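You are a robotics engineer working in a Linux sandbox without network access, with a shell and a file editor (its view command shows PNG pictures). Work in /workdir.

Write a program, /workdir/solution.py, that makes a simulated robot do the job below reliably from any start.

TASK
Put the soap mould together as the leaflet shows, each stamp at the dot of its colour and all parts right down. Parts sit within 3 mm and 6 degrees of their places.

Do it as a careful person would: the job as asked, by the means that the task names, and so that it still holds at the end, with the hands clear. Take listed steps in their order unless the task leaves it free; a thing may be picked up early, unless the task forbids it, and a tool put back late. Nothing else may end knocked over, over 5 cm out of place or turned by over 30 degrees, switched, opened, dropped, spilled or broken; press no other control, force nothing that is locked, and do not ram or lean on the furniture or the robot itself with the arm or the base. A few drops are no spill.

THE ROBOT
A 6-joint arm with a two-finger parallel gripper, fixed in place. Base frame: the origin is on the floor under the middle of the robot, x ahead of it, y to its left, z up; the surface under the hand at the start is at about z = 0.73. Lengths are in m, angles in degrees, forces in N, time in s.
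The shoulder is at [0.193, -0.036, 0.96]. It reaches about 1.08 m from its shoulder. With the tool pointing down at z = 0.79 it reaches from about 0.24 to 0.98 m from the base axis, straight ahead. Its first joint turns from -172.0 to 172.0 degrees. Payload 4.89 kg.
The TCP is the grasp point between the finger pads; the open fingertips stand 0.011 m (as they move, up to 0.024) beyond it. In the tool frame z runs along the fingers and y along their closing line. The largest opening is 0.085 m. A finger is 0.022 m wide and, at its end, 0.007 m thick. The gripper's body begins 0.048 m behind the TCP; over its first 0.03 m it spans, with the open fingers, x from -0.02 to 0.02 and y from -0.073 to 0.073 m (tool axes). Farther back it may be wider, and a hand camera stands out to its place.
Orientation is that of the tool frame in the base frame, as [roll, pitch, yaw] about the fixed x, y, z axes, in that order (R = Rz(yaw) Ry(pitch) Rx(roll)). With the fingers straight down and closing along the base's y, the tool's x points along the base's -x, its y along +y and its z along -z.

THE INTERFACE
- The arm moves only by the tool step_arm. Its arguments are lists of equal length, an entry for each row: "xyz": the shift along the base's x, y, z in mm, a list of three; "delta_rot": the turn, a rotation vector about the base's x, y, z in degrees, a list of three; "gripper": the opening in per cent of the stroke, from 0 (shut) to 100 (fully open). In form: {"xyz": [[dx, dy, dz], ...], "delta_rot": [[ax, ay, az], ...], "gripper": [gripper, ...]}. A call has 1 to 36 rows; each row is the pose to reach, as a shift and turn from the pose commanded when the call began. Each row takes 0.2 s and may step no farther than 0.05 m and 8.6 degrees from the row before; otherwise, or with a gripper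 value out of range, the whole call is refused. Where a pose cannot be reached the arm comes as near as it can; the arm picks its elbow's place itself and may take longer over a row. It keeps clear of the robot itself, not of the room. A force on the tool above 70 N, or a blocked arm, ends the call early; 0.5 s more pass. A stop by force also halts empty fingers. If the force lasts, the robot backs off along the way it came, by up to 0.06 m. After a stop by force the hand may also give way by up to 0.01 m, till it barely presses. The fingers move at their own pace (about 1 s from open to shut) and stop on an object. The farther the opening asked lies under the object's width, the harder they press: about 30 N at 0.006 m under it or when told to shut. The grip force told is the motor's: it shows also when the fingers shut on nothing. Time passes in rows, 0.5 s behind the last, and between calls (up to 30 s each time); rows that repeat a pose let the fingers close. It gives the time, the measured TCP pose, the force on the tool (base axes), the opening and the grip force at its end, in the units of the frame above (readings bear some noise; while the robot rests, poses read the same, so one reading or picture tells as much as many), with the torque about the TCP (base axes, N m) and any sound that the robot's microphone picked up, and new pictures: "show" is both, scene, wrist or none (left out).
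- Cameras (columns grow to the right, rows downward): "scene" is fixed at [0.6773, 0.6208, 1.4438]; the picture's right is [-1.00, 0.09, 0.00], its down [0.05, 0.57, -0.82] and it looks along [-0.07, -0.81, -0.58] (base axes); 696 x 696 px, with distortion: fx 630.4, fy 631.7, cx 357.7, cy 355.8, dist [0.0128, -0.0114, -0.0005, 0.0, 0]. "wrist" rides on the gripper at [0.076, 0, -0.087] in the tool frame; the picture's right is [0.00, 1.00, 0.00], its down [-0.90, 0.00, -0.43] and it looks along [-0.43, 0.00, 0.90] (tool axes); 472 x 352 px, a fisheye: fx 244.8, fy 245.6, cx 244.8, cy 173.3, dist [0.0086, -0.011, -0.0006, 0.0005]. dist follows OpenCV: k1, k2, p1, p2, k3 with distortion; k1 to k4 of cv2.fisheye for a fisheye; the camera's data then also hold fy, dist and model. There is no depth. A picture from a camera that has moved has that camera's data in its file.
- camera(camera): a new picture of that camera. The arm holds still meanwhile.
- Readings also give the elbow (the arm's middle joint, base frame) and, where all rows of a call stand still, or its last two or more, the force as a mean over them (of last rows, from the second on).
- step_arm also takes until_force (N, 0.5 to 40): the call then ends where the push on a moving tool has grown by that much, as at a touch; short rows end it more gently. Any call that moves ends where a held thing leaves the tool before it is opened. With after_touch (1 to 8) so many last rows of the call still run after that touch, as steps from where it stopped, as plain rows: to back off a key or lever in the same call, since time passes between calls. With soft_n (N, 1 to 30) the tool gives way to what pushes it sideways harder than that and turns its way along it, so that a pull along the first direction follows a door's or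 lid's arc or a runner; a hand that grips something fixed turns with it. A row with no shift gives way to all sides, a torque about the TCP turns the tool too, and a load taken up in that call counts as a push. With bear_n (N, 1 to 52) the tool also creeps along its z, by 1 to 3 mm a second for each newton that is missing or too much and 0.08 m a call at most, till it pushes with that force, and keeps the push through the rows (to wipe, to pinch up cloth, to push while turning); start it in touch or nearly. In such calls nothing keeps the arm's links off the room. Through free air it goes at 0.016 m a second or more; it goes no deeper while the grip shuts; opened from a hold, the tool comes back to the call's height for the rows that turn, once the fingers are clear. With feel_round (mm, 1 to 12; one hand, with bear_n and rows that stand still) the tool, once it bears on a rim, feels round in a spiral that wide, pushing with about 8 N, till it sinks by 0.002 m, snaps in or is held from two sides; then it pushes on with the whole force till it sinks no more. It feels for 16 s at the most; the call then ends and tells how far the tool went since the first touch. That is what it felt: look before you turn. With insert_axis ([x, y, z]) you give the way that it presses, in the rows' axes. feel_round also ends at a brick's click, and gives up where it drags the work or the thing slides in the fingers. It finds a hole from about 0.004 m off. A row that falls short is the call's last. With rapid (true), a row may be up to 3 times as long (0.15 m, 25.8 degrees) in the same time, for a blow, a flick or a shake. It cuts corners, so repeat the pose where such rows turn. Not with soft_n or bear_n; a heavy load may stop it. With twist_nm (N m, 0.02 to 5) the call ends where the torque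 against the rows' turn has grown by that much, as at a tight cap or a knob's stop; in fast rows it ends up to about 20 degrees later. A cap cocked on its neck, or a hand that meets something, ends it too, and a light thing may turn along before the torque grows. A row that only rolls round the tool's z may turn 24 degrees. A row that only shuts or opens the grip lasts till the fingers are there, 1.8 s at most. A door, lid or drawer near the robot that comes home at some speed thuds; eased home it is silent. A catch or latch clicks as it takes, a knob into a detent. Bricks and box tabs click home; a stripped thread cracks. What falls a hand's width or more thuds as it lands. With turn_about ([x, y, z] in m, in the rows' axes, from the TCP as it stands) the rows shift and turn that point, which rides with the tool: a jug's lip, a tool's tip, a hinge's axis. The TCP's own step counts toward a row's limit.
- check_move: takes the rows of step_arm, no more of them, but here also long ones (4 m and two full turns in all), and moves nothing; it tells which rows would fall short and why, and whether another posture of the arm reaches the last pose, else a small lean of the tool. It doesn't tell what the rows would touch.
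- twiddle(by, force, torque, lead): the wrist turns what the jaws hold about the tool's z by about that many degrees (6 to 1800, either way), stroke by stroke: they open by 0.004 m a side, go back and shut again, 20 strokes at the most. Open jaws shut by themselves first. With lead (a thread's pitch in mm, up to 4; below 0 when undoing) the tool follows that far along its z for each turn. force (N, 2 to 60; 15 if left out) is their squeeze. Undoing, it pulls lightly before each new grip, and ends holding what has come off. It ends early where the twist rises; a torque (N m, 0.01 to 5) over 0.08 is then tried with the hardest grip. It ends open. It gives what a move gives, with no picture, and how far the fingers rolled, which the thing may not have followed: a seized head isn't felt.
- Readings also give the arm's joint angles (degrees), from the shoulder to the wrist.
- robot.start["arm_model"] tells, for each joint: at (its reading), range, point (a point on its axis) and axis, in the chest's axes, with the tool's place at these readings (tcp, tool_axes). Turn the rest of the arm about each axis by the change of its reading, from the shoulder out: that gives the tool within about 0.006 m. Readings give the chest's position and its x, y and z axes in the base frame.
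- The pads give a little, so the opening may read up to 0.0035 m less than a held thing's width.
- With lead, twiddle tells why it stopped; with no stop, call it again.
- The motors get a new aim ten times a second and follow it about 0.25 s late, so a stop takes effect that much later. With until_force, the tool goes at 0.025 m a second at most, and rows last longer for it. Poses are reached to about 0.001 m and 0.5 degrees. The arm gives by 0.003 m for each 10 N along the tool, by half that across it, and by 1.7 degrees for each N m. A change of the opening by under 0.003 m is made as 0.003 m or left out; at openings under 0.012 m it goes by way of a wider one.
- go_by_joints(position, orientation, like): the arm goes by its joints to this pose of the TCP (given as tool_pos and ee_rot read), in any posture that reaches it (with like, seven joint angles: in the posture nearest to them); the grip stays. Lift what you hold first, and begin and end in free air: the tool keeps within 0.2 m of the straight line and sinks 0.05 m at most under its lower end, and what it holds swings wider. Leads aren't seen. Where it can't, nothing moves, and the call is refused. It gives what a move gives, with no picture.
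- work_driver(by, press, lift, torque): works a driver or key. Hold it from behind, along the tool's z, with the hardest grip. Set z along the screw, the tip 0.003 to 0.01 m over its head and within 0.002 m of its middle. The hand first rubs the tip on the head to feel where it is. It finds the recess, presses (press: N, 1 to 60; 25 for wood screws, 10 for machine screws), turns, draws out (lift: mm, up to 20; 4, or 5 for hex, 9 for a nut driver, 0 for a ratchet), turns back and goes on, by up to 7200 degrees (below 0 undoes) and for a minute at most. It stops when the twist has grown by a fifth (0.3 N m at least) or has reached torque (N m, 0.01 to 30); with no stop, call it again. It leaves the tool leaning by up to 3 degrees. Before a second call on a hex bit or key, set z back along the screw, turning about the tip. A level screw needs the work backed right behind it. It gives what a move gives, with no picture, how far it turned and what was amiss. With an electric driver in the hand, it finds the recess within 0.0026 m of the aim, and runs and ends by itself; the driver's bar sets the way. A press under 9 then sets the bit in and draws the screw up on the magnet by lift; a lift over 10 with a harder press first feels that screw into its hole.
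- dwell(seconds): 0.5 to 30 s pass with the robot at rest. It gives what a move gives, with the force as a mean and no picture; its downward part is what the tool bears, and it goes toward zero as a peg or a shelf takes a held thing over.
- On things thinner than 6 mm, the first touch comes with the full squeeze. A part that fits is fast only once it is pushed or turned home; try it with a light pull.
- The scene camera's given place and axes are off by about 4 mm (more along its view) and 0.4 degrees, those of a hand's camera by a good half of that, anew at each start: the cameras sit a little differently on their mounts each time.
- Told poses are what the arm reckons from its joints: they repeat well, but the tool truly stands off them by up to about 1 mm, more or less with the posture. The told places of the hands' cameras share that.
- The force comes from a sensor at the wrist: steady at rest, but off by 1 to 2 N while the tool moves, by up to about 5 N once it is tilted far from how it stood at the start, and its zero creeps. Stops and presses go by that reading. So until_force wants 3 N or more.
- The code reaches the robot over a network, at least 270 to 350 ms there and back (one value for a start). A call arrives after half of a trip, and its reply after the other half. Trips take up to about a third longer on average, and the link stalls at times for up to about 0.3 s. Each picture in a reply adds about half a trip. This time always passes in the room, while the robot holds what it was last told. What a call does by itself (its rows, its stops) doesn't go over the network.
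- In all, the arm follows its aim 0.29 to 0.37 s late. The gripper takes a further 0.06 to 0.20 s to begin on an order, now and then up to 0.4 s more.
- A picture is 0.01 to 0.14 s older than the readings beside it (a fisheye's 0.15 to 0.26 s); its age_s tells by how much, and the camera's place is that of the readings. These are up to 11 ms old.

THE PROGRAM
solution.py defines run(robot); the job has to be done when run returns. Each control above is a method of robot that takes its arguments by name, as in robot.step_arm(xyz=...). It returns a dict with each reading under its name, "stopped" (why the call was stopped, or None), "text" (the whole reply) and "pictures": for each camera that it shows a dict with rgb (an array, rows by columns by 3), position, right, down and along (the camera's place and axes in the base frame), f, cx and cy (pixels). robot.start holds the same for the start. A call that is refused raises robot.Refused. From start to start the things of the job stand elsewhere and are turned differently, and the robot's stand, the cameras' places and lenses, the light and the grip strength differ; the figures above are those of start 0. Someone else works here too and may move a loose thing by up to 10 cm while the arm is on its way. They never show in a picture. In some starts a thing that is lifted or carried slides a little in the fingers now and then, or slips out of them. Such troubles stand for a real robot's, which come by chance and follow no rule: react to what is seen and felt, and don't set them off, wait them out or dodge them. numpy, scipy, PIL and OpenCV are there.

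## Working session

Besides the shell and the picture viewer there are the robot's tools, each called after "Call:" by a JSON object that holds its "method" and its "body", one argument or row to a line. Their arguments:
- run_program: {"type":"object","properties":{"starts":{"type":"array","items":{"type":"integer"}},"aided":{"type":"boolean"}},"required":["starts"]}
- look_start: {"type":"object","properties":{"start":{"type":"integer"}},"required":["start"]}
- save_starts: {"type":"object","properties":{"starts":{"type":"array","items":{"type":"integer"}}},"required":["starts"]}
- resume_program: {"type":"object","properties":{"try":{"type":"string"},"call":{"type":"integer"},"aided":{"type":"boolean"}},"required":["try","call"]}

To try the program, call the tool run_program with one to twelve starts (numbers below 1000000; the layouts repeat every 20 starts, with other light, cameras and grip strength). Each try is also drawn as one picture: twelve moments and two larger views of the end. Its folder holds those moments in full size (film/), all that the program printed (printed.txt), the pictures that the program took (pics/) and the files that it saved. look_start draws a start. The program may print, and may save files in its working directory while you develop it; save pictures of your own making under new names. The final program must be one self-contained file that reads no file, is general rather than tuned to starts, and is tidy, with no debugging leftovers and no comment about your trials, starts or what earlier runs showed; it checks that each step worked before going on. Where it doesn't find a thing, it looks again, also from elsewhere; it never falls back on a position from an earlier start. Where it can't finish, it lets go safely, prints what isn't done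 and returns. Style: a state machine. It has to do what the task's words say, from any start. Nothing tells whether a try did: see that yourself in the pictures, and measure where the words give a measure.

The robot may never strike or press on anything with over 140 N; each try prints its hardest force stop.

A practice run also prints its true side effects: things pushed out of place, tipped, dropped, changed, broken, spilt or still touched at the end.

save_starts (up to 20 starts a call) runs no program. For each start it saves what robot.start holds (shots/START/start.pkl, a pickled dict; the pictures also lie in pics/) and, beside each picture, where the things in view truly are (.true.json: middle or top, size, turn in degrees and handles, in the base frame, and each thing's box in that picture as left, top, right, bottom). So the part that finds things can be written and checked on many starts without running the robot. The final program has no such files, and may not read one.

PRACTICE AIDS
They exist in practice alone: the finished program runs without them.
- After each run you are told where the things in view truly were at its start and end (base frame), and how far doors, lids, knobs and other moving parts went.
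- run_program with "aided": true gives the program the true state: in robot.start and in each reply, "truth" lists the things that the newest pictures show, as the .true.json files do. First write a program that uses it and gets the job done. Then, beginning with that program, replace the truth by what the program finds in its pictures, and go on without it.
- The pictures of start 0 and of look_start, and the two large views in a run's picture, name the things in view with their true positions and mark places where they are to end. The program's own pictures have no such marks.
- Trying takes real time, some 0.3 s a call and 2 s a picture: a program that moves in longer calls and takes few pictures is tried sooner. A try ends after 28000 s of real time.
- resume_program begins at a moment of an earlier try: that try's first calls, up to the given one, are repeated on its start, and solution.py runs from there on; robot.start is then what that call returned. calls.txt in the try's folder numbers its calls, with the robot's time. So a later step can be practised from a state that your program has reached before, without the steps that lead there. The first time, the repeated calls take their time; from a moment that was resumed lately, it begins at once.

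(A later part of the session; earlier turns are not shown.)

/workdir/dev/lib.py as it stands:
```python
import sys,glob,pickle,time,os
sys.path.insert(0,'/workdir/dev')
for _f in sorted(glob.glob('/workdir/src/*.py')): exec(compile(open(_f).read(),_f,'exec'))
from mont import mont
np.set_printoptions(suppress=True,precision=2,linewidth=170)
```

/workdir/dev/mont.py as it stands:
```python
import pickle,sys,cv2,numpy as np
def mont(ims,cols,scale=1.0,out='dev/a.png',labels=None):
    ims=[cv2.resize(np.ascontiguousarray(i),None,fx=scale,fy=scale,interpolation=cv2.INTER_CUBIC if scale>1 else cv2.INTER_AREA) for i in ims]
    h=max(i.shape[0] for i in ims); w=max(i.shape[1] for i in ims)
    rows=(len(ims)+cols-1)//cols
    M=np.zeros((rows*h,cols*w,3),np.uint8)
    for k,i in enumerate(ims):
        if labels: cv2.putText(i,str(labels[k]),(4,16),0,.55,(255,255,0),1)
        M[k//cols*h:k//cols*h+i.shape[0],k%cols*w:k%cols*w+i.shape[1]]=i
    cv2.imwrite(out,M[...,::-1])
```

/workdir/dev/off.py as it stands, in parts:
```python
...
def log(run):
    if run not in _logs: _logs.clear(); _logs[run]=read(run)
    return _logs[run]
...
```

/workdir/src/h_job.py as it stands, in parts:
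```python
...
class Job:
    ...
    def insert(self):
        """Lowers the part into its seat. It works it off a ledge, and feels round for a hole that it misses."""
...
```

```bash
cd /workdir; cat src/g_plan.py
```

```text
# ---------------------------------------------------------------- room to move

AMPLE = 25.0        # gaps are not told apart beyond this
APPROACH = 45.0     # the hand comes in and leaves along its fingers from this far
STAND_RADIUS, STAND_TOP = 240.0, 805.0      # the robot's own pedestal
SLANTS = (-32, -24, -16, -8, 8, 16, 24, 32)
OVERHEAD = 828.0    # what travels stays above this height, clear of all that stands on the table


def box_gaps(poses, own, other):
    """The least gap between boxes at each pose and other boxes, along the best separating axis."""
    turns, axes = poses[:, :3, :3], np.broadcast_to(np.eye(3), (len(poses), 3, 3))
    crossed = np.cross(axes[:, :, None], transposed(turns)[:, None]).reshape(-1, 9, 3)
    axes = transposed(np.concatenate([axes, transposed(turns), unit(crossed + 1e-6)], 1))
    apart = (apply_each(poses, own.mean(1)) @ axes)[:, :, None] - (other.mean(1) @ axes)[:, None]
    spans = ((np.ptp(own, axis=1) @ abs(transposed(turns) @ axes))[:, :, None]
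             + (np.ptp(other, axis=1) @ abs(axes))[:, None])
    return (abs(apart) - spans / 2).max(3).min((1, 2))


def ball_gaps(centres, radii, boxes):
    """The least gap between each row of balls and the boxes."""
    outside = np.maximum(abs(centres[:, :, None] - boxes.mean(1)) - np.ptp(boxes, axis=1) / 2, 0)
    return (np.linalg.norm(outside, axis=3).min(2) - radii).min(1)


class Space:
    """The room that the table, the tall things behind it and the things on it leave."""

    def __init__(self, model, table, things):
        self.model, self.table, self.things = model, table, things

    def _tall_gap(self, points, radii=0.0):
        return (self.table.read(self.table.room, points) - radii - 15).min(1) if self.table else AMPLE

    def thing_gaps(self, poses, boxes):
        points = apply_each(poses, corners(boxes))
        low, high, gaps = points.min(1) - AMPLE, points.max(1) + AMPLE, np.full(len(poses), AMPLE)
        for thing in self.things:
            extent = apply(thing.pose, corners(thing.shape.bounds))
            near = np.flatnonzero(np.all((low < extent.max(0)) & (high > extent.min(0)), 1))
            for rows in np.array_split(near, len(near) // 500 + 1):
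                gaps[rows] = np.minimum(gaps[rows],
                                        box_gaps(inverse(thing.pose) @ poses[rows], boxes, thing.shape.solids))
        return np.minimum(gaps, self._tall_gap(points))

    def gaps(self, poses, boxes):
        return np.minimum(self.thing_gaps(poses, boxes), lowest(poses, boxes) - TABLE_Z)

    def arm_gaps(self, tools, load=None):
        """How far the wrist and forearm keep from everything at each pose; minus infinity where it is out of reach."""
        centres, radii = self.model.balls(tools)
        above = centres[..., 2] - radii
        off_stand = np.maximum(np.linalg.norm(centres[..., :2], axis=2) - radii - STAND_RADIUS, above - STAND_TOP)
        gaps = np.minimum(np.minimum(above - TABLE_Z, off_stand).min(1), self._tall_gap(centres, radii))
        for thing in self.things:
            gaps = np.minimum(gaps, ball_gaps(apply(inverse(thing.pose), centres), radii, thing.shape.bounds[None]))
        if load:
            local = apply_each(inverse(tools @ load.pose), centres)
            gaps = np.minimum(gaps, ball_gaps(local, radii, load.shape.bounds[None]))
        return np.where(self.model.reaches(tools), gaps, -np.inf)

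    def raised(self, tool, height, hand):
        """The pose raised to the height, and drawn in as far as the arm needs to reach it."""
        lift, inward = UP * max(height - tool[2, 3], 0), self.model.inward(tool)
        tries = np.array([moved(tool, lift + inward * d) for d in sorted(range(-90, 300, 15), key=abs)])
        top = tries[self.model.reaches(tries).argmax()]
        return self.inland(tool, top, hand) if hand.load and lift[2] > 20 else top

    def inland(self, tool, top, hand):
        """The top of a rise, shifted so that the load goes up at a slant, away from the table's edge."""
        ways = np.array([turn("z", bearing)[:3, 0] * share * min(top[2, 3] - tool[2, 3], 90)
                         for bearing in range(0, 360, 20) for share in (0.5, 1, 1.5)])
        centre = apply(top, hand.load.centre)
        here, *there = self.table.read(self.table.inside, np.vstack([centre, centre + ways])).clip(max=150)
        gains = there - here - 0.3 * np.linalg.norm(ways, axis=1)
        margin = min(10, hand.least(self.gaps, tool[None])[0] - 1)
        for way in ways[np.argsort(-gains)[:np.sum(gains > 5)]]:
            path = np.array(straight(tool, moved(top, way), 8))
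            if hand.least(self.gaps, path).min() > margin and self.arm_gaps(path, hand.load).min() > 10:
                return path[-1]
        return top

    def route(self, start, end, hand):
        """A free way between two poses, as low and direct as can be, or None."""
        ends = np.array([start, end])
        margin = min(10, hand.least(self.gaps, ends).min() - 1)
        at_ends = self.arm_gaps(ends, hand.load) - 8
        arm_margin = np.clip(at_ends.min(), -12, 5)
        swing = self.model.swing(start, end)
        overhead = OVERHEAD + np.max(swing[:, 2, 3] - hand.least(lowest, swing))
        nearby = np.all(np.array(gap_between(start, end)) < (50, 20))
        ways = [(overhead + extra, bow) for extra in (0, 50, 130, 240) for bow in (0, 70, 150, 250)]
        for height, bow in [(0, 0)] * int(nearby) + ways:
            up, over = (self.raised(tool, height, hand) for tool in ends)
            path = np.array([*straight(start, up, 15), *self.model.swing(up, over, bow), *straight(over, end, 15)])
            gaps = self.arm_gaps(path, hand.load)
            leaving = np.arange(len(path)) < np.argmax(gaps > arm_margin)   # it may begin where it would not go
            beyond = np.linalg.norm(path[:, :3, 3] - start[:3, 3], axis=1) > 30
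            if (np.all((gaps >= np.where(leaving, at_ends[0], arm_margin))[beyond])
                    and hand.least(self.gaps, path).min() > margin):
                return path
        if DEBUG: print('   route', start[:3, 3], end[:3, 3], margin, hand.least(self.gaps, path).min(), len(path), hand.least(self.gaps, path).argmin(), np.flatnonzero(~self.model.reaches(path))[[0, -1] if not self.model.reaches(path).all() else []], np.flatnonzero(self.arm_gaps(path, hand.load) <= arm_margin)[:3], np.degrees(self.model.solve(ends)[0]).round().ravel())
        return None


# ---------------------------------------------------------------- grasps

@dataclass
class Grasps:
    """Tool poses in a part's frame that pinch one width of it, with what each costs."""
    tools: np.ndarray
    costs: np.ndarray
    width: float
    opening: float
    slant: float = 0.0      # degrees by which the pads are not parallel to the part's faces

    def only(self, rows, extra=0.0):
        return replace(self, tools=self.tools[rows], costs=(self.costs + extra)[rows])

    def shortlist(self):
        """For each direction of the hand the best few, and the best of each shallower depth."""
        ranked, kept = self.only(np.argsort(self.costs)), []
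        groups = np.unique(ranked.tools[:, :3, :3].reshape(-1, 9).round(2), axis=0, return_inverse=True)[1].ravel()
        depths = np.round(np.sum(ranked.tools[:, :3, 3] * ranked.tools[:, :3, 2], 1) / 1.5)
        for rows in (np.flatnonzero(groups == group) for group in np.unique(groups)):
            levels, firsts = np.unique(depths[rows], return_index=True)
            kept += [*rows[:7], *rows[firsts[levels < depths[rows[0]]][-4:]]]
        return ranked.only(np.unique(kept))


def between_pads(width):
    """The middle between the pads where they bear on a part, in the tool frame."""
    return shift(z=tip_reach(width) - 8)


def pinches(block, axis):
    """Tool poses all round a block that close across one axis of it."""
    size, axes = block[1] - block[0], np.roll(np.eye(3), 1 - axis, 0)
    steps = np.maximum(size / 10, 2)
    thin = (size < 5) & (np.arange(3) != axis)
    counts = np.where(thin | (np.arange(3) == axis), 0, (size / 2 + 4) // steps)
    tips = block.mean(0) + np.array(list(itertools.product(*(
        np.arange(-n, n + 1) * step for n, step in zip(counts, steps)))))
    turns = [pose(rotation=axes.T) @ turn("y", pitch) @ side @ shift(z=-tip_reach(size[axis]))
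             for pitch in range(0, 360, 15) for side in HALF_TURNS]
    tools = np.array([moved(np.array(turns), tip) for tip in tips]).reshape(-1, 4, 4)
    for across in np.flatnonzero(thin):     # a finger's corner reaches just short of the far face
        reach = size[across] / 2 - 0.8 - 11 * abs(tools[:, across, 0])
        tools[:, across, 3] += np.sign(tools[:, across, 2].round(3)) * reach
    return tools


def grip_costs(shape, block, axis, tools):
    """What speaks against pinches: little pad on the block, pad far from the tips, a long lever."""
    width = np.ptp(block[:, axis])
    pad = grid(box(22, 0, (tip_reach(width) - 30, tip_reach(width))), 2)
    touching = True
    for side in (-width / 2, width / 2):
        points = apply_each(np.float32(tools), np.float32(pad + (0, side, 0)))
        touching &= np.all((points > block[0]) & (points < block[1]) | (np.arange(3) == axis), 2)
    area = touching.sum(1) * 4.0
    middle = touching @ pad * 4 / np.maximum(area, 1)[:, None]
    lever = (apply_each(tools, middle[:, None])[:, 0] - shape.centre) * np.where(shape.size > 50, 1, 0.2)
    costs = (np.maximum(260 / np.maximum(area, 1) - 1, 0) * 0.9 + abs(middle[:, 0]) / 4
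             + np.maximum(tip_reach(width) - middle[:, 2] - 9, 0) / 4
             + np.linalg.norm(lever, axis=1) * (0.02 + KINDS[shape].weight / 50))
    return np.where(area >= 8, costs, np.inf)


@functools.cache
def grasps_of(shape, slant=0):
    """Every way to pinch the shape with enough of the pads, the hand clear of it."""
    families = []
    for block, axis in KINDS[shape].grips:
        width = np.ptp(block[:, axis])
        opening = width + 16 + 0.6 * abs(slant)
        tools = pinches(block, axis) @ between_pads(width) @ turn("x", slant) @ inverse(between_pads(width))
        costs = grip_costs(shape, block, axis, tools)
        grasps = Grasps(tools, costs, width, min(opening, 85), slant).only(np.isfinite(costs))
        hand = hand_boxes(min(opening - 8, 85), approach=APPROACH)
        families.append(grasps.only(np.concatenate([
            (box_gaps(some, hand[:4], shape.solids) > 3) & (box_gaps(some, hand[4:], shape.solids) > 3.9)
            for some in np.array_split(grasps.tools, 12)])))
    return families


def lean_of(tools):
    return np.degrees(np.arccos(np.clip(-tools[:, 2, 2], -1, 1)))


def strain(model, tools):
    """What speaks against tool poses: a lean of the hand, and joints near the ends of their travel."""
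    joints, reached = model.solve(tools)
    spare = np.degrees(np.minimum(joints - model.limits[:, 0], model.limits[:, 1] - joints)).min(1)
    lean = lean_of(tools)
    return np.where(reached & (lean < 68), (lean / 35) ** 2 + np.maximum(12 - spare, 0) / 8, np.inf)


def hand_costs(space, tools, width, opening, rise):
    """What it costs to bring the hand to each pose, work the jaws and lift; infinite where it cannot."""
    model = space.model
    costs = strain(model, tools)
    rows = np.flatnonzero(np.isfinite(costs))
    before = tools[rows] @ shift(z=-APPROACH)
    overhead = np.any([model.reaches(moved(before, UP * 90 + model.inward(before) * d)) for d in (0, 60, 150)], 0)
    rows = rows[model.reaches(before) & overhead & model.reaches(moved(tools[rows], UP * rise))]
    gaps = space.gaps(tools[rows], hand_boxes(opening, width, APPROACH))
    rows, gaps = rows[gaps > 0.6], gaps[gaps > 0.6]
    fine = np.minimum(space.arm_gaps(tools[rows]), space.arm_gaps(tools[rows] @ shift(z=-APPROACH))) > 10
    result = np.full(len(tools), np.inf)
    result[rows[fine]] = (costs[rows] + np.maximum(1 - gaps / 6, 0) ** 2 * 3)[fine]
    return result


@dataclass
class Move:
    """One transfer of a part: how it is taken, and where it goes. Without a seat it goes on the table."""
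    cost: float
    grasp: np.ndarray
    width: float
    opening: float
    slant: float
    target: np.ndarray
    seat: Seat = None


class Planner:
    """Finds the next transfer on a part's way into one of the seats."""

    def __init__(self, space, bed, seats, whim, random):
        self.space, self.bed, self.seats = space, bed, seats
        self.whim, self.random = whim, random

    def takes(self, part, slant=0):
        """The grasps that can take the part as it lies."""
        spins = KINDS[PIN].symmetries[:6] if part.shape is PIN else [STAND]
        rise = 40 if part.shape in (PIN, DIVIDER) and part.pose[2, 2] > 0.9 else 20
        found = []
        for family in grasps_of(part.shape, slant):
            tools = np.concatenate([spin @ family.tools for spin in spins])
            costs = np.tile(family.costs, len(spins)) + self.whim * self.random.random(len(tools))
            level = abs((part.pose @ tools)[:, 2, 1]) < (0.3 if part.shape is PIN else 0.75)
            for opening, extra in ((family.opening, 0), (max(family.opening - 10, family.width + 6), 1.5)):
                grasps = Grasps(tools[level], costs[level] + extra, family.width, opening, slant)
                more = hand_costs(self.space, part.pose @ grasps.tools, grasps.width, opening, rise)
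                found.append(grasps.only(np.isfinite(more), more))
                level[level] = ~(more < 1.5)
        return [grasps for grasps in found if len(grasps.costs)]

    def puts(self, families, targets, play, rise):
        """For each target pose the best move there, if there is one."""
        moves = [None] * len(targets)
        for grasps in families if len(targets) else ():
            grasps = grasps.shortlist()
            tools = (targets[:, None] @ grasps.tools).reshape(-1, 4, 4)
            costs = hand_costs(self.space, tools, grasps.width, min(grasps.width + play, 85), rise)
            for i, row in enumerate(costs.reshape(len(targets), -1) + grasps.costs):
                if row.min() < (moves[i].cost if moves[i] else np.inf):
                    moves[i] = Move(row.min(), grasps.tools[row.argmin()], grasps.width, grasps.opening,
                                    grasps.slant, targets[i])
        return moves

    def into_seat(self, part, families):
        best, entry = None, KINDS[part.shape].entry
        if entry > 10:      # what goes in deep is best held from straight above
            families = [grasps.only(slice(None), lean_of(grasps.tools) / 9) for grasps in families]
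        for seat in self.seats:
            for move in filter(None, self.puts(families, seat.poses(self.bed), 6, entry + 30)):
                joints = self.space.model.solve(np.array([part.pose, move.target]) @ move.grasp)[0]
                move.cost += abs(joints[1, 5] - joints[0, 5]) / 6 + abs(joints[1, 5]) / 10
                if best is None or move.cost < best.cost:
                    move.seat, best = seat, move
        return best

    def _spots(self, shape, stands):
        """Poses in which a part could be set down on the bare table, at the roomiest places within easy reach."""
        table = self.space.table
        points = table.points[::3, ::3][table.inside[::3, ::3] > 30]
        room = np.minimum(table.read(table.room, points) - 60, table.read(table.inside, points)).clip(max=110)
        for thing in self.space.things:
            local = apply(inverse(thing.pose), points + UP * 10)[:, None]
            room = np.minimum(room, ball_gaps(local, 0, thing.shape.bounds[None]))
        worth = room - abs(np.linalg.norm((points - self.space.model.base)[:, :2], axis=1) - 580) / 6
        lying = np.array([turn("z", heading(table.frame) + yaw) @ stand @ shift(*-shape.centre)
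                          for stand in stands for yaw in range(0, 360, 30)])
        lying = moved(lying, -UP * lowest(lying, shape.solids)[:, None])
        spots = []
        while len(spots) < 3 and worth.max() > -20:
            point = points[worth.argmax()]
            targets = moved(lying, point)
            on_table = table.read(table.inside, apply_each(targets, corners(shape.bounds))).min(1) > 12
            targets = targets[on_table & (self.space.thing_gaps(targets, shape.solids) > 12)]
            worth[np.linalg.norm(points - point, axis=1) < (130 if len(targets) else 40)] = -np.inf
            spots += [targets] if len(targets) else []
        return np.concatenate(spots) if spots else lying[:0]

    def onto_table(self, part, families, stands):
        """The moves that set the part down on the table, grouped by how it then stands, best first."""
        groups = {}
        for move in sorted(filter(None, self.puts(families, self._spots(part.shape, stands), 16, 20)),
                           key=lambda move: move.cost):
            groups.setdefault(tuple(move.target[2, :3].round()), []).append(move)
        return list(groups.values())

    def onward(self, part, families, stops):
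        """The best move that brings the part into a seat with just so many stops on the table."""
        if not stops or not families:
            return self.into_seat(part, families)
        best = None
        for group in self.onto_table(part, families, KINDS[part.shape].stands):
            for move in group[:5 if stops == 1 else 1]:
                there = part.at(move.target)
                later = self.onward(there, self.takes(there), stops - 1)
                if later:
                    move.cost += later.cost + 3
                    best = move if best is None or move.cost < best.cost else best
        return best

    def plan(self, part, families=None, least_stops=0):
        """The best next move; more stops on the table are looked into only while the best is poor."""
        families = self.takes(part) if families is None else families
        best = None
        for stops in range(least_stops, 3):
            move = self.onward(part, families, stops)
            if move and (best is None or move.cost < best.cost):
                best = move
            if best and best.cost < 7 + 9 * stops:
                break
        return best

    def fetch(self, part):
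        """A slanted pinch that brings a part from where the jaws cannot get square to it, and leaves it as it lay."""
        stand = max(KINDS[part.shape].stands, key=lambda stand: stand[2, :3] @ part.pose[2, :3])
        families = [grasps.only(slice(None), abs(slant) / 10) for slant in SLANTS for grasps in self.takes(part, slant)]
        for move in sum(self.onto_table(part, families, [stand]), [])[:4]:
            if later := self.plan(part.at(move.target)):
                return replace(move, cost=move.cost + later.cost + 5)
        return None

    def first_move(self, part):
        """The best move for a part that is not yet held, or None."""
        move = self.plan(part)
        fetch = None if move and move.cost < 16 else self.fetch(part)
        return min(filter(None, (move, fetch)), key=lambda move: move.cost, default=None)

    def shove(self, part):
        """Where the shut fingers begin and end a push that slides the part to where it can be gripped, or None."""
        space, table, skin = self.space, self.space.table, apply(part.pose, part.shape.skin)
        beside = Space(space.model, table, [*space.things, part])
        level = skin[:, 2].min() + min(0.4 * np.ptp(skin[:, 2]), 6)
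        outward = np.cross(UP, space.model.inward(part.pose))
        leans = [from_twist(np.r_[0, 0, 0, outward * np.radians(lean)]) for lean in (0, 20, 35)]
        best, least = None, np.inf
        for bearing in range(0, 360, 15):
            frame = shift(*part.centre[:2], level) @ turn("z", bearing)
            ways, local = np.linspace(0, 28, 8)[:, None] * frame[:3, 0], apply(inverse(frame), skin)
            gaps = space.thing_gaps(np.array([moved(part.pose, way + UP * 2) for way in ways]), part.shape.solids)
            if gaps.min() < min(gaps[0], 0) - 0.5 or table.read(table.inside, part.centre + ways[-1]) < 50:
                continue
            tips = np.array([(ahead.min() - 19, aside, 0) for aside in range(-60, 61, 2)
                             if len(ahead := local[abs(local[:, 1] - aside) < 7.5, 0])])
            hands = np.array([lean @ turn("z", bearing + spin) @ DOWN @ shift(z=-tip_reach(0))
                              for lean in leans for spin in (90, -90)])
            hands = moved(hands, -UP * lowest(hands, finger_boxes(0))[:, None])
            tools = np.concatenate([moved(hands, tip) for tip in apply(frame, tips)])
            costs = (hand_costs(beside, tools, 0, 0, 20) + np.repeat(abs(tips[:, 1]), len(hands)) / 20
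                     + sum(hand_costs(space, moved(tools, frame[:3, 0] * far), 0, 0, 20) for far in (20, 40)))
            if np.isfinite(costs.min()):
                after = [grasps.costs.min() for grasps in self.takes(part.at(moved(part.pose, ways[-1])))]
                cost = costs.min() + min(after, default=30) - 3 * min(gaps.min(), 2) + self.whim * self.random.random()
                if cost < least:
                    best, least = (tools[costs.argmin()], moved(tools[costs.argmin()], frame[:3, 0] * 40)), cost
        return best

    def anywhere(self, load, families):
        """A move that just puts a held part on the table: so that it stands, or else as it hangs."""
        for stands in (KINDS[load.shape].stands, [pose(rotation=load.pose[:3, :3])]):
            if groups := self.onto_table(load, families, stands):
                return groups[0][0]
        return None


# ---------------------------------------------------------------- where to look from

class Outlooks:
    """Tool poses from which the camera sees given points; it picks them to complement each other."""
    LEANS = np.array([turn("z", toward) @ turn("y", lean) @ turn("z", spin) @ DOWN
                      for lean in (0, 14, 28, 42) for toward in range(0, 360, 45 if lean else 360)
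                      for spin in range(0, 360, 30)])
    NEED = np.array([1.0, 1.0, 0.7, 0.3, 0.1])

    def __init__(self, space, hand, sample, eye, points, aims, distance, random):
        ray = (self.LEANS @ eye)[:, :3, :3] @ unit(np.array([0, -0.29, 1]))
        tools = moved(self.LEANS, -(self.LEANS @ eye)[:, :3, 3] - distance * ray)
        tools = np.concatenate([moved(tools, aim) for aim in aims])
        tools = moved(tools, UP * np.maximum(OVERHEAD - 12 - hand.least(lowest, tools), 0)[:, None])
        tools = random.permutation(tools[np.isfinite(strain(space.model, tools))])[:900]
        self.tools = tools[(hand.least(space.gaps, tools) > 12) & (space.arm_gaps(tools, hand.load) > 10)]
        self.model, self.points = space.model, points
        eyes = self.tools @ eye
        rays = points - eyes[:, None, :3, 3]
        covered = sample.locate_local(rays @ eyes[:, :3, :3])[2]
        for thing in space.things if len(aims) == 1 else ():
            local = apply(inverse(thing.pose), np.broadcast_to(points, rays.shape).reshape(-1, 3))
            covered &= ~screened(local, local - rays.reshape(-1, 3) @ thing.pose[:3, :3],
                                 thing.shape.boxes).reshape(covered.shape)
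        self.worth = covered * np.minimum(distance / np.linalg.norm(rays, axis=2), 1) ** 1.5
        self.rays, self.novelty = unit(rays), np.ones(covered.shape)
        self.times_seen = np.zeros(len(points), int)

    def pick(self, start, spin=None):
        """The most telling pose still left, not too far from start; spin asks for an angle of the last joint."""
        joints = self.model.solve(self.tools)[0]
        far = abs(joints - self.model.solve(start)[0]) @ (0, 0, 0, 0.1, 0.1, 0.15)
        if spin is not None:
            far = (joints[:, 5] - np.radians(spin)) ** 2 * 4
        need = self.NEED[np.minimum(self.times_seen, len(self.NEED) - 1)]
        best = np.argmax((self.worth * self.novelty) @ need * np.exp(-far - strain(self.model, self.tools) / 4))
        seen = self.worth[best] > 0.3
        apart = np.linalg.norm(self.rays - self.rays[best], axis=2) / 0.7
        self.novelty = np.where(seen, np.minimum(self.novelty, apart), self.novelty)
        self.times_seen += seen
        return self.tools[best]
```

View /workdir/dev/a.png

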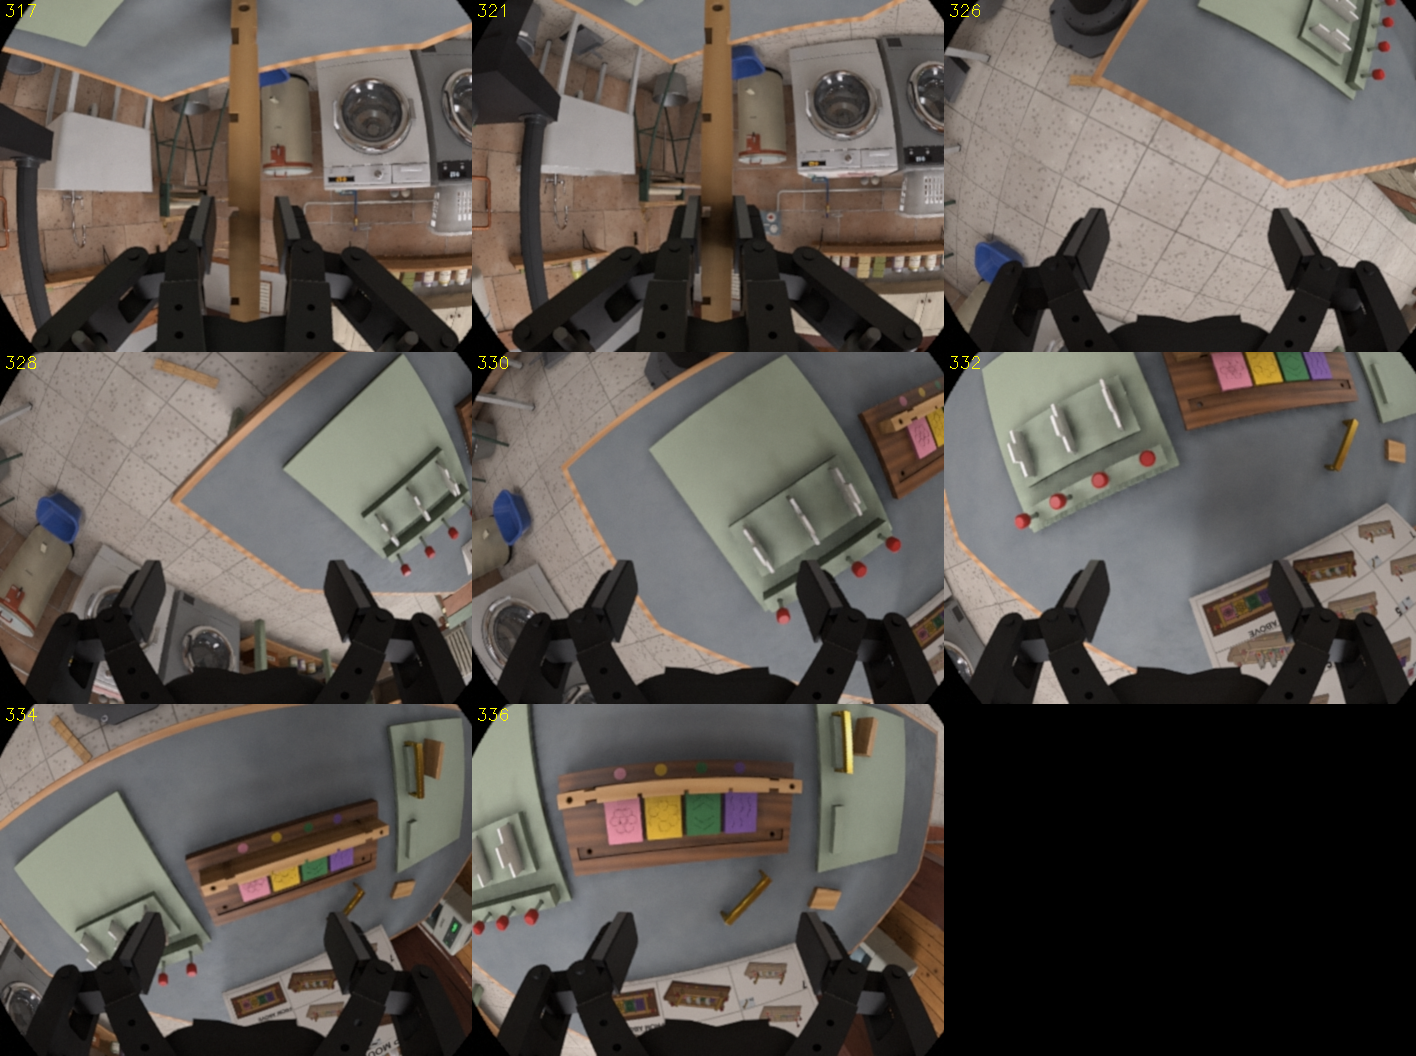

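```bash
cd /workdir; cat src/e_kit.py; sed -n 1,125p src/d_arm.py
```

```text
# ---------------------------------------------------------------- the kit

TABLE_Z = 730.0
STAND, FLIPPED, ON_X, ON_Y = np.eye(4), turn("x", 180), turn("y", 90), turn("x", 90)
ON_EITHER_X, ON_EITHER_Y = (ON_X, ON_X.T), (ON_Y, ON_Y.T)
HALF_TURNS = (STAND, turn("z", 180))


def about(height, rotation):
    """A turn about a point on the z axis."""
    return shift(z=height) @ rotation @ shift(z=-height)


@dataclass
class Kind:
    name: str
    rests: tuple = (STAND,)        # the ways it may be found lying
    twins: tuple = ()              # turns that leave it looking nearly the same
    stands: tuple = ()             # the ways it may be set down on the table
    grips: tuple = ()              # blocks of it that the jaws may take, and across which axis
    symmetries: tuple = HALF_TURNS
    entry: float = 0.0             # how deep it goes into its seat
    berth: tuple = (0, 0, 0)       # how far it keeps aside, off its neighbours, till it is nearly there
    weight: float = 0.2


KINDS = {
    BED: Kind("mould bed"),
    STAMP_BOARD: Kind("stamp board"),
    WALL_BOARD: Kind("wall board"),
    STAMP: Kind("stamp", (STAND, ON_X, ON_Y), [about(10, FLIPPED)],
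                (STAND, *ON_EITHER_X, FLIPPED), [(box(42, 54, (5.5, 14)), axis) for axis in (1, 0)],
                entry=5),
    LONG_WALL: Kind("long wall", (STAND, ON_Y), [about(22.5, turn(axis, 180)) for axis in "xyz"],
                    (STAND, *ON_EITHER_X, *ON_EITHER_Y), [(LONG_WALL.bounds, 1), (LONG_WALL.bounds, 2)],
                    symmetries=(STAND,), entry=5, berth=(0, -2, 0), weight=1.5),
    SHORT_WALL: Kind("short wall", (STAND, ON_X, ON_Y), [about(20, FLIPPED)],
                     (STAND, *ON_EITHER_Y, *ON_EITHER_X), [(SHORT_WALL.bounds, axis) for axis in range(3)],
                     entry=40),
    DIVIDER: Kind("divider", (STAND, ON_X, ON_Y, FLIPPED), (), ON_EITHER_X,
                  [(box(4, 26, (20, 56)), 0), (DIVIDER.solids[0], 0),
                   (DIVIDER.solids[0], 1), (DIVIDER.solids[2], 1)], entry=40),
    YOKE: Kind("yoke", (STAND, ON_X, ON_Y, FLIPPED), [about(27, turn("y", angle)) for angle in (90, 180, 270)],
               (STAND, *ON_EITHER_Y, *ON_EITHER_X), [(box(12, 94, (22, 32)), axis) for axis in (0, 2)],
               entry=22, weight=1.0),
    PIN: Kind("pin", (STAND, ON_Y), (), (ON_Y,),
              [(box(16.8, 10, (53.5, 69)), 0), (box(5.6, 7, (25, 53)), 0), (box(6, 6, (0, 71)), 2)],
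              symmetries=[turn("z", angle) for angle in range(0, 360, 30)], entry=53.5),
}
STAMP_COLOURS = ("purple", "green", "yellow", "pink")
KIT = [(LONG_WALL, "wood", 2), *((STAMP, colour, 1) for colour in STAMP_COLOURS),
       (SHORT_WALL, "wood", 2), (YOKE, "yellow", 2), (PIN, "red", 4), (DIVIDER, "white", 3)]
RACK_PLACES = ([(DIVIDER, shift(x, 50, BOARD_TOP)) for x in (-65, 0, 65)]
               + [(PIN, shift(x, 130, BOARD_TOP)) for x in (-81, -27, 27, 81)])


def name_of(shape, colour):
    return (colour + " " if shape is STAMP else "") + KINDS[shape].name


def near_misses(shape):
    """How a part may be stuck, tipped or slid along in its seat and yet look much as if it sat right."""
    kind = KINDS[shape]
    stuck = [shift(z=height) for height in (0, 2.5, 5, 8, 12, 16, 20, 25, 30, 36) if height <= kind.entry]
    tipped = [twin for twin in kind.twins if shape is YOKE]
    slid = [shift(side * x, 0, 2.5) @ turn("y", -side)
            for x in np.arange(3.5, 22, 3.5) for side in (-1, 1) if shape is LONG_WALL]
    return np.array(stuck + tipped + slid)


@dataclass(eq=False)
class Seat:
    """A part's place on the bed, and the step of the leaflet that fills it."""
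    step: int
    shape: Shape
    colour: str
    place: np.ndarray
    part: Thing = None
    doubts: int = 0
    askew: bool = False

    @property
    def name(self):
        return name_of(self.shape, self.colour)

    def poses(self, bed):
        return bed.pose @ self.place @ np.array(KINDS[self.shape].symmetries)

    def nearest(self, part, bed):
        """The pose in this seat that is turned least from the part's."""
        return min(self.poses(bed), key=lambda place: gap_between(part.pose, place)[1])

    def misfit(self, part, bed):
        """How far the part is from this seat: aside (mm), too high at its worst corner (mm), turned (degrees)."""
        place = self.nearest(part, bed)
        offsets = apply(part.pose, corners(self.shape.bounds)) - apply(place, corners(self.shape.bounds))
        tilt = np.degrees(np.arccos(min(part.pose[2, 2], 1)))
        return np.array([np.linalg.norm(offsets.mean(0)[:2]), offsets[:, 2].max(),
                         tilt if self.shape is PIN else gap_between(part.pose, place)[1]])


def leaflet(dots):
    """The seats in the leaflet's order, given the colours of the dots along the bed."""
    wall_top = GROOVE_FLOOR + LONG_WALL.size[2]
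    steps = [
        [(STAMP, colour, shift(x, 0, GROOVE_FLOOR)) for x, colour in zip(POCKETS, dots)],
        [(LONG_WALL, "wood", turn("z", angle) @ shift(0, -GROOVE_Y, GROOVE_FLOOR)) for angle in (180, 0)],
        [(PIN, "red", shift(x, y, wall_top - KINDS[PIN].entry))
         for y in (GROOVE_Y, -GROOVE_Y) for x in (-HOLE_X, HOLE_X)],
        [(SHORT_WALL, "wood", shift(x, 0, BED_TOP)) for x in (-END_X, END_X)],
        [(DIVIDER, "white", shift(x, 0, BED_TOP)) for x in SLOTS],
        [(YOKE, "yellow", shift(x, 0, wall_top - KINDS[YOKE].entry)) for x in (-END_X, END_X)],
    ]
    return [Seat(number, *seat) for number, step in enumerate(steps) for seat in step]
# ---------------------------------------------------------------- the arm

DOWN = turn("y", 180)


def tip_reach(opening):
    """How far the fingertips stand beyond the TCP; they swing forward as the jaws close."""
    return np.sqrt(57.5 ** 2 - (opening / 2 - 5.7) ** 2) - 33.0


def finger_boxes(opening, closed=None):
    """Boxes in the tool frame round the gripper, or round all that it sweeps while closing so far."""
    closed = opening if closed is None else closed
    inner, outer, tip, drawn_back = closed / 2, opening / 2, tip_reach(closed), tip_reach(opening)
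    fingers = [box(width, (side * inner, side * (outer + thickness)), (drawn_back - back, tip - front))
               for width, thickness, front, back in ((22, 8, 0, 7), (22, 15, 6, 38), (36, 31, 38, 60))
               for side in (1, -1)]
    return np.array(fingers + [box(40, 2 * max(outer + 31, 62), (-95, tip - 62)), box(76, 86, (-160, -68))])


def hand_boxes(opening, closed=None, approach=0.0):
    """The gripper with its camera and its plug, drawn out backward by the length of an approach."""
    boxes = np.vstack([finger_boxes(opening, closed),
                       [box((38, 90), 30, (-135, -79)), box((-70, -38), 38, (-170, -100))]])
    boxes[:, 0, 2] -= approach
    return boxes


def lowest(poses, boxes):
    return apply_each(poses, corners(boxes))[..., 2].min(1)


@dataclass
class Hand:
    """The gripper at an opening, with what it holds, in the tool frame."""
    opening: float
    load: Thing = None

    def least(self, measure, tools):
        """For each tool pose, the lesser of a measure of the gripper's boxes and of its load's."""
        values = measure(tools, hand_boxes(self.opening))
        return np.minimum(values, measure(tools @ self.load.pose, self.load.shape.solids)) if self.load else values


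class Kinematics:
    """Closed-form model of the arm with the elbow up, its lengths taken from the robot's own data."""

    def __init__(self, start):
        model = start["arm_model"]
        points = np.array(model["point"]) * 1000
        side = np.array(model["axis"][1])
        self.base = np.array(start["chest position"]) * 1000 + points[0]
        self.upper, self.fore = (np.linalg.norm(np.cross(points[j] - points[i], side))
                                 for i, j in ((1, 3), (3, 4)))
        self.offset = (points[5] - points[0]) @ side
        self.link = abs((points[6] - points[5]) @ np.array(model["axis"][5]))
        self.hand = (np.array(model["tcp"]) * 1000 - points[5]) @ np.array(model["axis"][6])
        limits = np.delete(np.array(model["range"]), 2, 0) + [4, -4]
        limits[0, 0], limits[2, 0], limits[4] = -106, 14, (25, 155)    # clear of its own body, never stretched out
        self.limits = np.radians(limits)

    def _plane(self, first):
        zero = np.zeros_like(first)
        return (np.stack([np.cos(first), np.sin(first), zero], -1),
                np.stack([-np.sin(first), np.cos(first), zero], -1))

    def solve(self, tools):
        """Joint angles for tool poses, and whether each pose is within reach."""
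        across, axis = tools[..., :3, 0], tools[..., :3, 2]
        wrist = tools[..., :3, 3] - self.hand * axis - self.base
        radius = np.maximum(np.hypot(wrist[..., 0], wrist[..., 1]), self.offset)
        first = np.arctan2(wrist[..., 1], wrist[..., 0]) - np.arcsin(self.offset / radius)
        out, side = self._plane(first)
        link = unit(np.cross(axis, side))
        end = wrist - self.link * link
        far, high = np.sum(end * out, -1), end[..., 2]
        bend = np.arccos(np.clip((far ** 2 + high ** 2 - self.upper ** 2 - self.fore ** 2)
                                 / (2 * self.upper * self.fore), -1, 1))
        second = np.arctan2(far, high) - np.arctan2(self.fore * np.sin(bend),
                                                    self.upper + self.fore * np.cos(bend))
        fourth = second + bend - np.arctan2(-link[..., 2], np.sum(link * out, -1))
        fifth = np.arccos(np.clip(np.sum(axis * side, -1), -1, 1))
        sixth = np.arctan2(np.sum(np.cross(across, link) * axis, -1), -np.sum(link * across, -1))
        joints = np.stack([first, second, bend, fourth, fifth, sixth], -1)
        within = np.all((joints > self.limits[:, 0]) & (joints < self.limits[:, 1]), -1)
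        return joints, within & (far > 200)

    def reaches(self, tools):
        return self.solve(np.asarray(tools))[1]

    def _chain(self, joints):
        out, side = self._plane(joints[:, 0])
        _, second, bend, fourth, fifth, _ = joints.T[..., None]

        def leaning(angle):
            return np.sin(angle) * out + np.cos(angle) * UP

        elbow = self.base + self.upper * leaning(second)
        end = elbow + self.fore * leaning(second + bend)
        link = leaning(second + bend - fourth + np.pi / 2)
        axis = np.sin(fifth) * np.cross(side, link) + np.cos(fifth) * side
        return elbow, end, end + self.offset * side, link, axis

    def tools(self, joints):
        _, _, knee, link, axis = self._chain(joints)
        across = -link * np.cos(joints[:, 5:]) - np.cross(axis, link) * np.sin(joints[:, 5:])
        tools = np.tile(np.eye(4), (len(joints), 1, 1))
        tools[:, :3] = np.stack([across, np.cross(axis, across), axis,
                                 knee + self.link * link + self.hand * axis], -1)
        return tools

    def balls(self, tools):
        """For each tool pose the centres of balls that enclose the forearm and the wrist, and their radii."""
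        elbow, end, knee, link, axis = self._chain(self.solve(tools)[0])
        wrist = knee + self.link * link
        centres = np.stack([*np.linspace(elbow, end, 7), (end + knee) / 2, knee, knee - 20 * link,
                            wrist, wrist + 50 * axis, wrist + 95 * axis], 1)
        return centres, np.r_[np.full(10, 58.0), 52, 48, 44]

    def swing(self, start, end, bow=0.0):
        """Close-set poses from start to end as the joints would move, at an even slope and bowed inward."""
        first, last = self.solve(np.array([start, end]))[0]
        count = int(max(gap_between(start, end)[0] / 15, np.degrees(abs(last - first).max()) / 3, bow / 5)) + 1
        shares = np.arange(1, count + 1) / count
        tools = self.tools(first + shares[:, None] * (last - first))
```

```bash
cd /workdir; cat > dev/ends.py <<'EOF'
import sys,cv2,glob,numpy as np
sys.path.insert(0,'dev')
from mont import mont
ims=[];labs=[]
for d in sorted(glob.glob(f'runs/{sys.argv[1]}_start*')):
    files=sorted(glob.glob(d+'/pics/*_wrist.png'),key=lambda f:int(f.split('/')[-1].split('_')[0]))
    best=None
    for f in files[-4:]:
        im=cv2.imread(f)[...,::-1]; a=im.astype(float)+4
        red=((np.log(a[...,0]/a[...,1])>0.85)&(abs(np.log(a[...,1]/a[...,2]))<0.35)&(a[...,0]>60)).astype(np.uint8)
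        n,l,st,c=cv2.connectedComponentsWithStats(red)
        big=[i for i in range(1,n) if st[i,4]>80]
        score=sorted([st[i,4] for i in big]+[0]*4)[-4]
        if best is None or score>best[0]: best=(score,im)
    ims.append(best[1]);labs.append(d.split('start')[1])
mont(ims,4,1.0,labels=labs)
EOF
python3 dev/ends.py 026; cat dev/t_land.py; cat dev/t_slips.py; cat dev/logs.py | head -60; cat dev/off.py
```

```text
import sys
exec(open('/workdir/dev/off.py').read())
for run in sorted(r for r in os.listdir('runs') if r[:3] in sys.argv[1].split(',') and os.path.exists(f'runs/{r}/log0.pkl') and 'slipped' in open(f'runs/{r}/log.txt').read()):
    L=log(run)
    for n in range(1,len(L)-3):
        name,k,o,s=L[n]
        if name=='step_arm' and 'left the tool' in (o['stopped'] or '') and s['held'] is not None:
            p=next(t for t,r in zip(things_of(s),s['things']) if r[3]); T=tool_of(o); p.pose=T@s['held']
            prev=[t for t in L[pics(L,1,n)[-1]][2]['truth']]
            later=[t for m in pics(L,n,min(n+26,len(L)-1)) for t in L[m][2]['truth'] if TN[KINDS[p.shape].name] in t['name'] and (p.shape is not STAMP or p.colour in t['name'])]
            oth=[t.centre for t,r in zip(things_of(s),s['things']) if not r[3] and t.shape is p.shape]
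            later=[t for t in later if all(np.linalg.norm(np.array(t['centre'])*1000-c)>8 for c in oth)]
            if not later: print(run,n,p.name,'?'); continue
            d=np.array(later[-1]['centre'])*1000-p.centre
            print(run[-2:],n,p.name.ljust(12),s['state'][:4],'w',round(s['move'][1]),'row',o['stopped'].split(':')[0][15:],len(k['xyz']),np.round(k['xyz'][-1]),'z',round(p.centre[2]),'lean',lean(T),'land',d.round(),'tool',(np.r_[d[:2],0]@T[:3,:3]).round()[:2],'tilt',later[-1]['tilt'])
import glob,re,collections,sys
tot=collections.Counter(); bad=collections.Counter(); per=collections.defaultdict(list)
for fn in sorted(glob.glob('/workdir/runs/0*/log.txt')):
    run=fn.split('/')[-2]
    if run[:3] not in sys.argv[1].split(','): continue
    name=key=None;i=0
    for l in open(fn):
        if l.startswith(' > pick'): name=' '.join(l.split()[10:]); name='stamp' if 'stamp' in name else name
        if l.startswith('   grip'): key=(name,round(float(l.split()[1]))); tot[key]+=1; i+=1
        if 'slipped out' in l or 'did not close' in l: bad[key]+=1; per[run].append(f"{i}:{key[0]}{key[1]}/{l.split(':')[0]}")
for k in sorted(tot): print(k,tot[k],bad[k])
for r,v in per.items(): print(r,*v)
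exec(open('/workdir/dev/lib.py').read())
BYNAME={k.name:s for s,k in KINDS.items()}
def read(run):
    d=f'/workdir/{run}' if run.startswith('fake') else f'/workdir/runs/{run}'; L=[]
    for fn in sorted(glob.glob(d+'/log*.pkl'),key=lambda s:(len(s),s)):
        f=open(fn,'rb')
        while True:
            try: L.append(pickle.load(f))
            except Exception: break
    return L   # L[0]=start, L[n]=call n
def things_of(snap): return [Thing(BYNAME[n],c,P.copy()) for n,c,P,_ in snap['things']]
def camera_of(snap):
    c=Camera(); c.mount=snap['mount']; c.balance(snap['grey']); return c
def view_of(L,n,cam=None):
    name,k,o,snap=L[n]; p=dict(o['pictures']['wrist']); p['rgb']=cv2.imdecode(p['rgb'],1)
    return View(p,snap['tool'],snap['opening'],cam or camera_of(snap))
def pics(L,a=1,b=None): return [n for n in range(a,b or len(L)) if L[n][0]=='camera']
def draw(things,v,sc=2,im=None,col=(0,255,255)):
    if im is None: im=cv2.resize(v.rgb,None,fx=sc,fy=sc,interpolation=cv2.INTER_CUBIC)
    for t in things:
        e=t.shape.edges(apply(inverse(t.pose),v.pose[:3,3])); P=apply(t.pose,e[0])
        if not len(P): continue
        P=P[v.shows(apply(t.pose,e[0]+.3*e[2]),[o for o in things if o is not t])]
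        for p in v.pixels(apply(inverse(v.pose),P)):
            q=np.round((p+.5)*sc-.5).astype(int); im[q[1],q[0]]=col
    return im
def scene(L,n):
    snap=L[n][3]; T=things_of(snap)
    if snap.get('held') is not None:
        for t,r in zip(T,snap['things']):
            if r[3]: t.pose=snap['tool']@snap['held']
    return T
def show(L,ns,cols=2,sc=1.5,over=True,nxt=1,crop=None):
    ims=[]
    for n in ns:
        v=view_of(L,n); m=min(n+nxt,len(L)-2); T=things_of(L[m][3]); snap=L[m][3]
        if snap.get('held') is not None:
            for t,r in zip(T,snap['things']):
                if r[3]: t.pose=L[n][3]['tool']@snap['held']
        im=draw(T if over else [],v,sc)
        if crop: im=im[int(crop[1]*sc):int(crop[3]*sc),int(crop[0]*sc):int(crop[2]*sc)]
        ims.append(np.ascontiguousarray(im))
    mont(ims,cols,labels=ns)
def resid(thing,v,others,sc=3,reach=1.5,im=None):
    """green: borne out; red: not"""
    if im is None: im=cv2.resize(v.rgb,None,fx=sc,fy=sc,interpolation=cv2.INTER_CUBIC)
    m=v.match(thing,reach,others); P,off,w,ln=m.points,m.offsets,m.weights,m.lengths
    for p,o,ww,l in zip(v.pixels(apply(inverse(v.pose),P)),off,w,ln):
        q=np.round((p+.5)*sc-.5).astype(int); good=min(3*ww,1)*np.exp(-(o/.9)**2)
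        cv2.circle(im,tuple(map(int,q)),1,(0,255,0) if good>.5 else (255,0,0) if ww>.15 else (0,0,255),-1)
    return im
def around(im,v,thing,sc,pad=12):
    p=v.pixels(apply(inverse(v.pose)@thing.pose,thing.shape.skin)); a=np.maximum(p.min(0)-pad,0)*sc; b=(p.max(0)+pad)*sc
    return np.ascontiguousarray(im[int(a[1]):int(b[1]),int(a[0]):int(b[0])])
def tool_of(o): return pose(np.array(o['tool_pos'])*1000,Rotation.from_euler('xyz',o['ee_rot'],degrees=True).as_matrix())
def aims(L):
    """(n, aim before, rows, tool after) per step call; aim is rebuilt as the program does"""
    aim=tool_of(L[0]); out=[]
    for n in range(1,len(L)-1):
        name,k,o,s=L[n]
"""job_at(run,call): a Job restored offline from a log"""
exec(open('/workdir/dev/logs.py').read())
import os,time
_logs={}
def log(run):
    if run not in _logs: _logs.clear(); _logs[run]=read(run)
    return _logs[run]
def job_at(run,call):
    L=log(run); snap=L[call+1][3]
    class R: start=L[0]; Refused=RuntimeError
    job=Job(R()); st=[c for c in L[1:call+1] if c[0]=='step_arm'][-1]; job.arm._read(st[2]); job.arm.jaws=st[1]['gripper'][-1]*.85
    job.camera.mount=snap['mount']; job.camera.balance(snap['grey'])
    fn=f'/workdir/runs/{run}/table2.pkl'; fn=fn if os.path.exists(fn) else fn.replace('table2','table')
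    job.table=Table.__new__(Table); job.table.__dict__=pickle.load(open(fn,'rb')); job.frame=job.table.frame
    T=things_of(snap); job.bed=T[0]; k=min(i for i,t in enumerate(T) if t.colour=='board')
    job.boards=[t for t in T if t.colour=='board']; job.loose=[t for t in T[k:] if t.colour!='board']
    last=[t for t in L[-2][3]['things'] if t[0]=='stamp']; B=L[-2][3]['things'][0][2]
    job.seats=leaflet([t[1] for t in sorted(last,key=lambda t:(inverse(B)@t[2])[0,3])])
    for t in T[1:k]: min((s for s in job.seats if t.is_a(s.shape,s.colour)),key=lambda s:s.misfit(t,job.bed)[0]).part=t
    job.part=next((t for t,r in zip(T,snap['things']) if r[3]),None)
    if snap['held'] is not None: job.held=job.part.at(snap['held'])
    return job
def lean(P): return round(np.degrees(np.arccos(np.clip(-P[2,2],-1,1))))
def tell(job,p):
    job.part=p; t0=time.time(); m=job.planner().first_move(p)
    print(p.name,p.centre.round(),'up',p.pose[2,:3].round(1),'yaw',round(heading(p.pose)),*(['NONE takes',[len(g.costs) for g in job.planner().takes(p)]] if not m else [round(m.cost,1),'seat' if m.seat else 'TABLE',lean(p.pose@m.grasp),lean(m.target@m.grasp),'grasp at',m.grasp[:3,3].round(),'w',m.width,'slant',m.slant,'to',m.target[:3,3].round(),m.target[2,:3].round()]),'%.1fs'%(time.time()-t0))
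    return m
```

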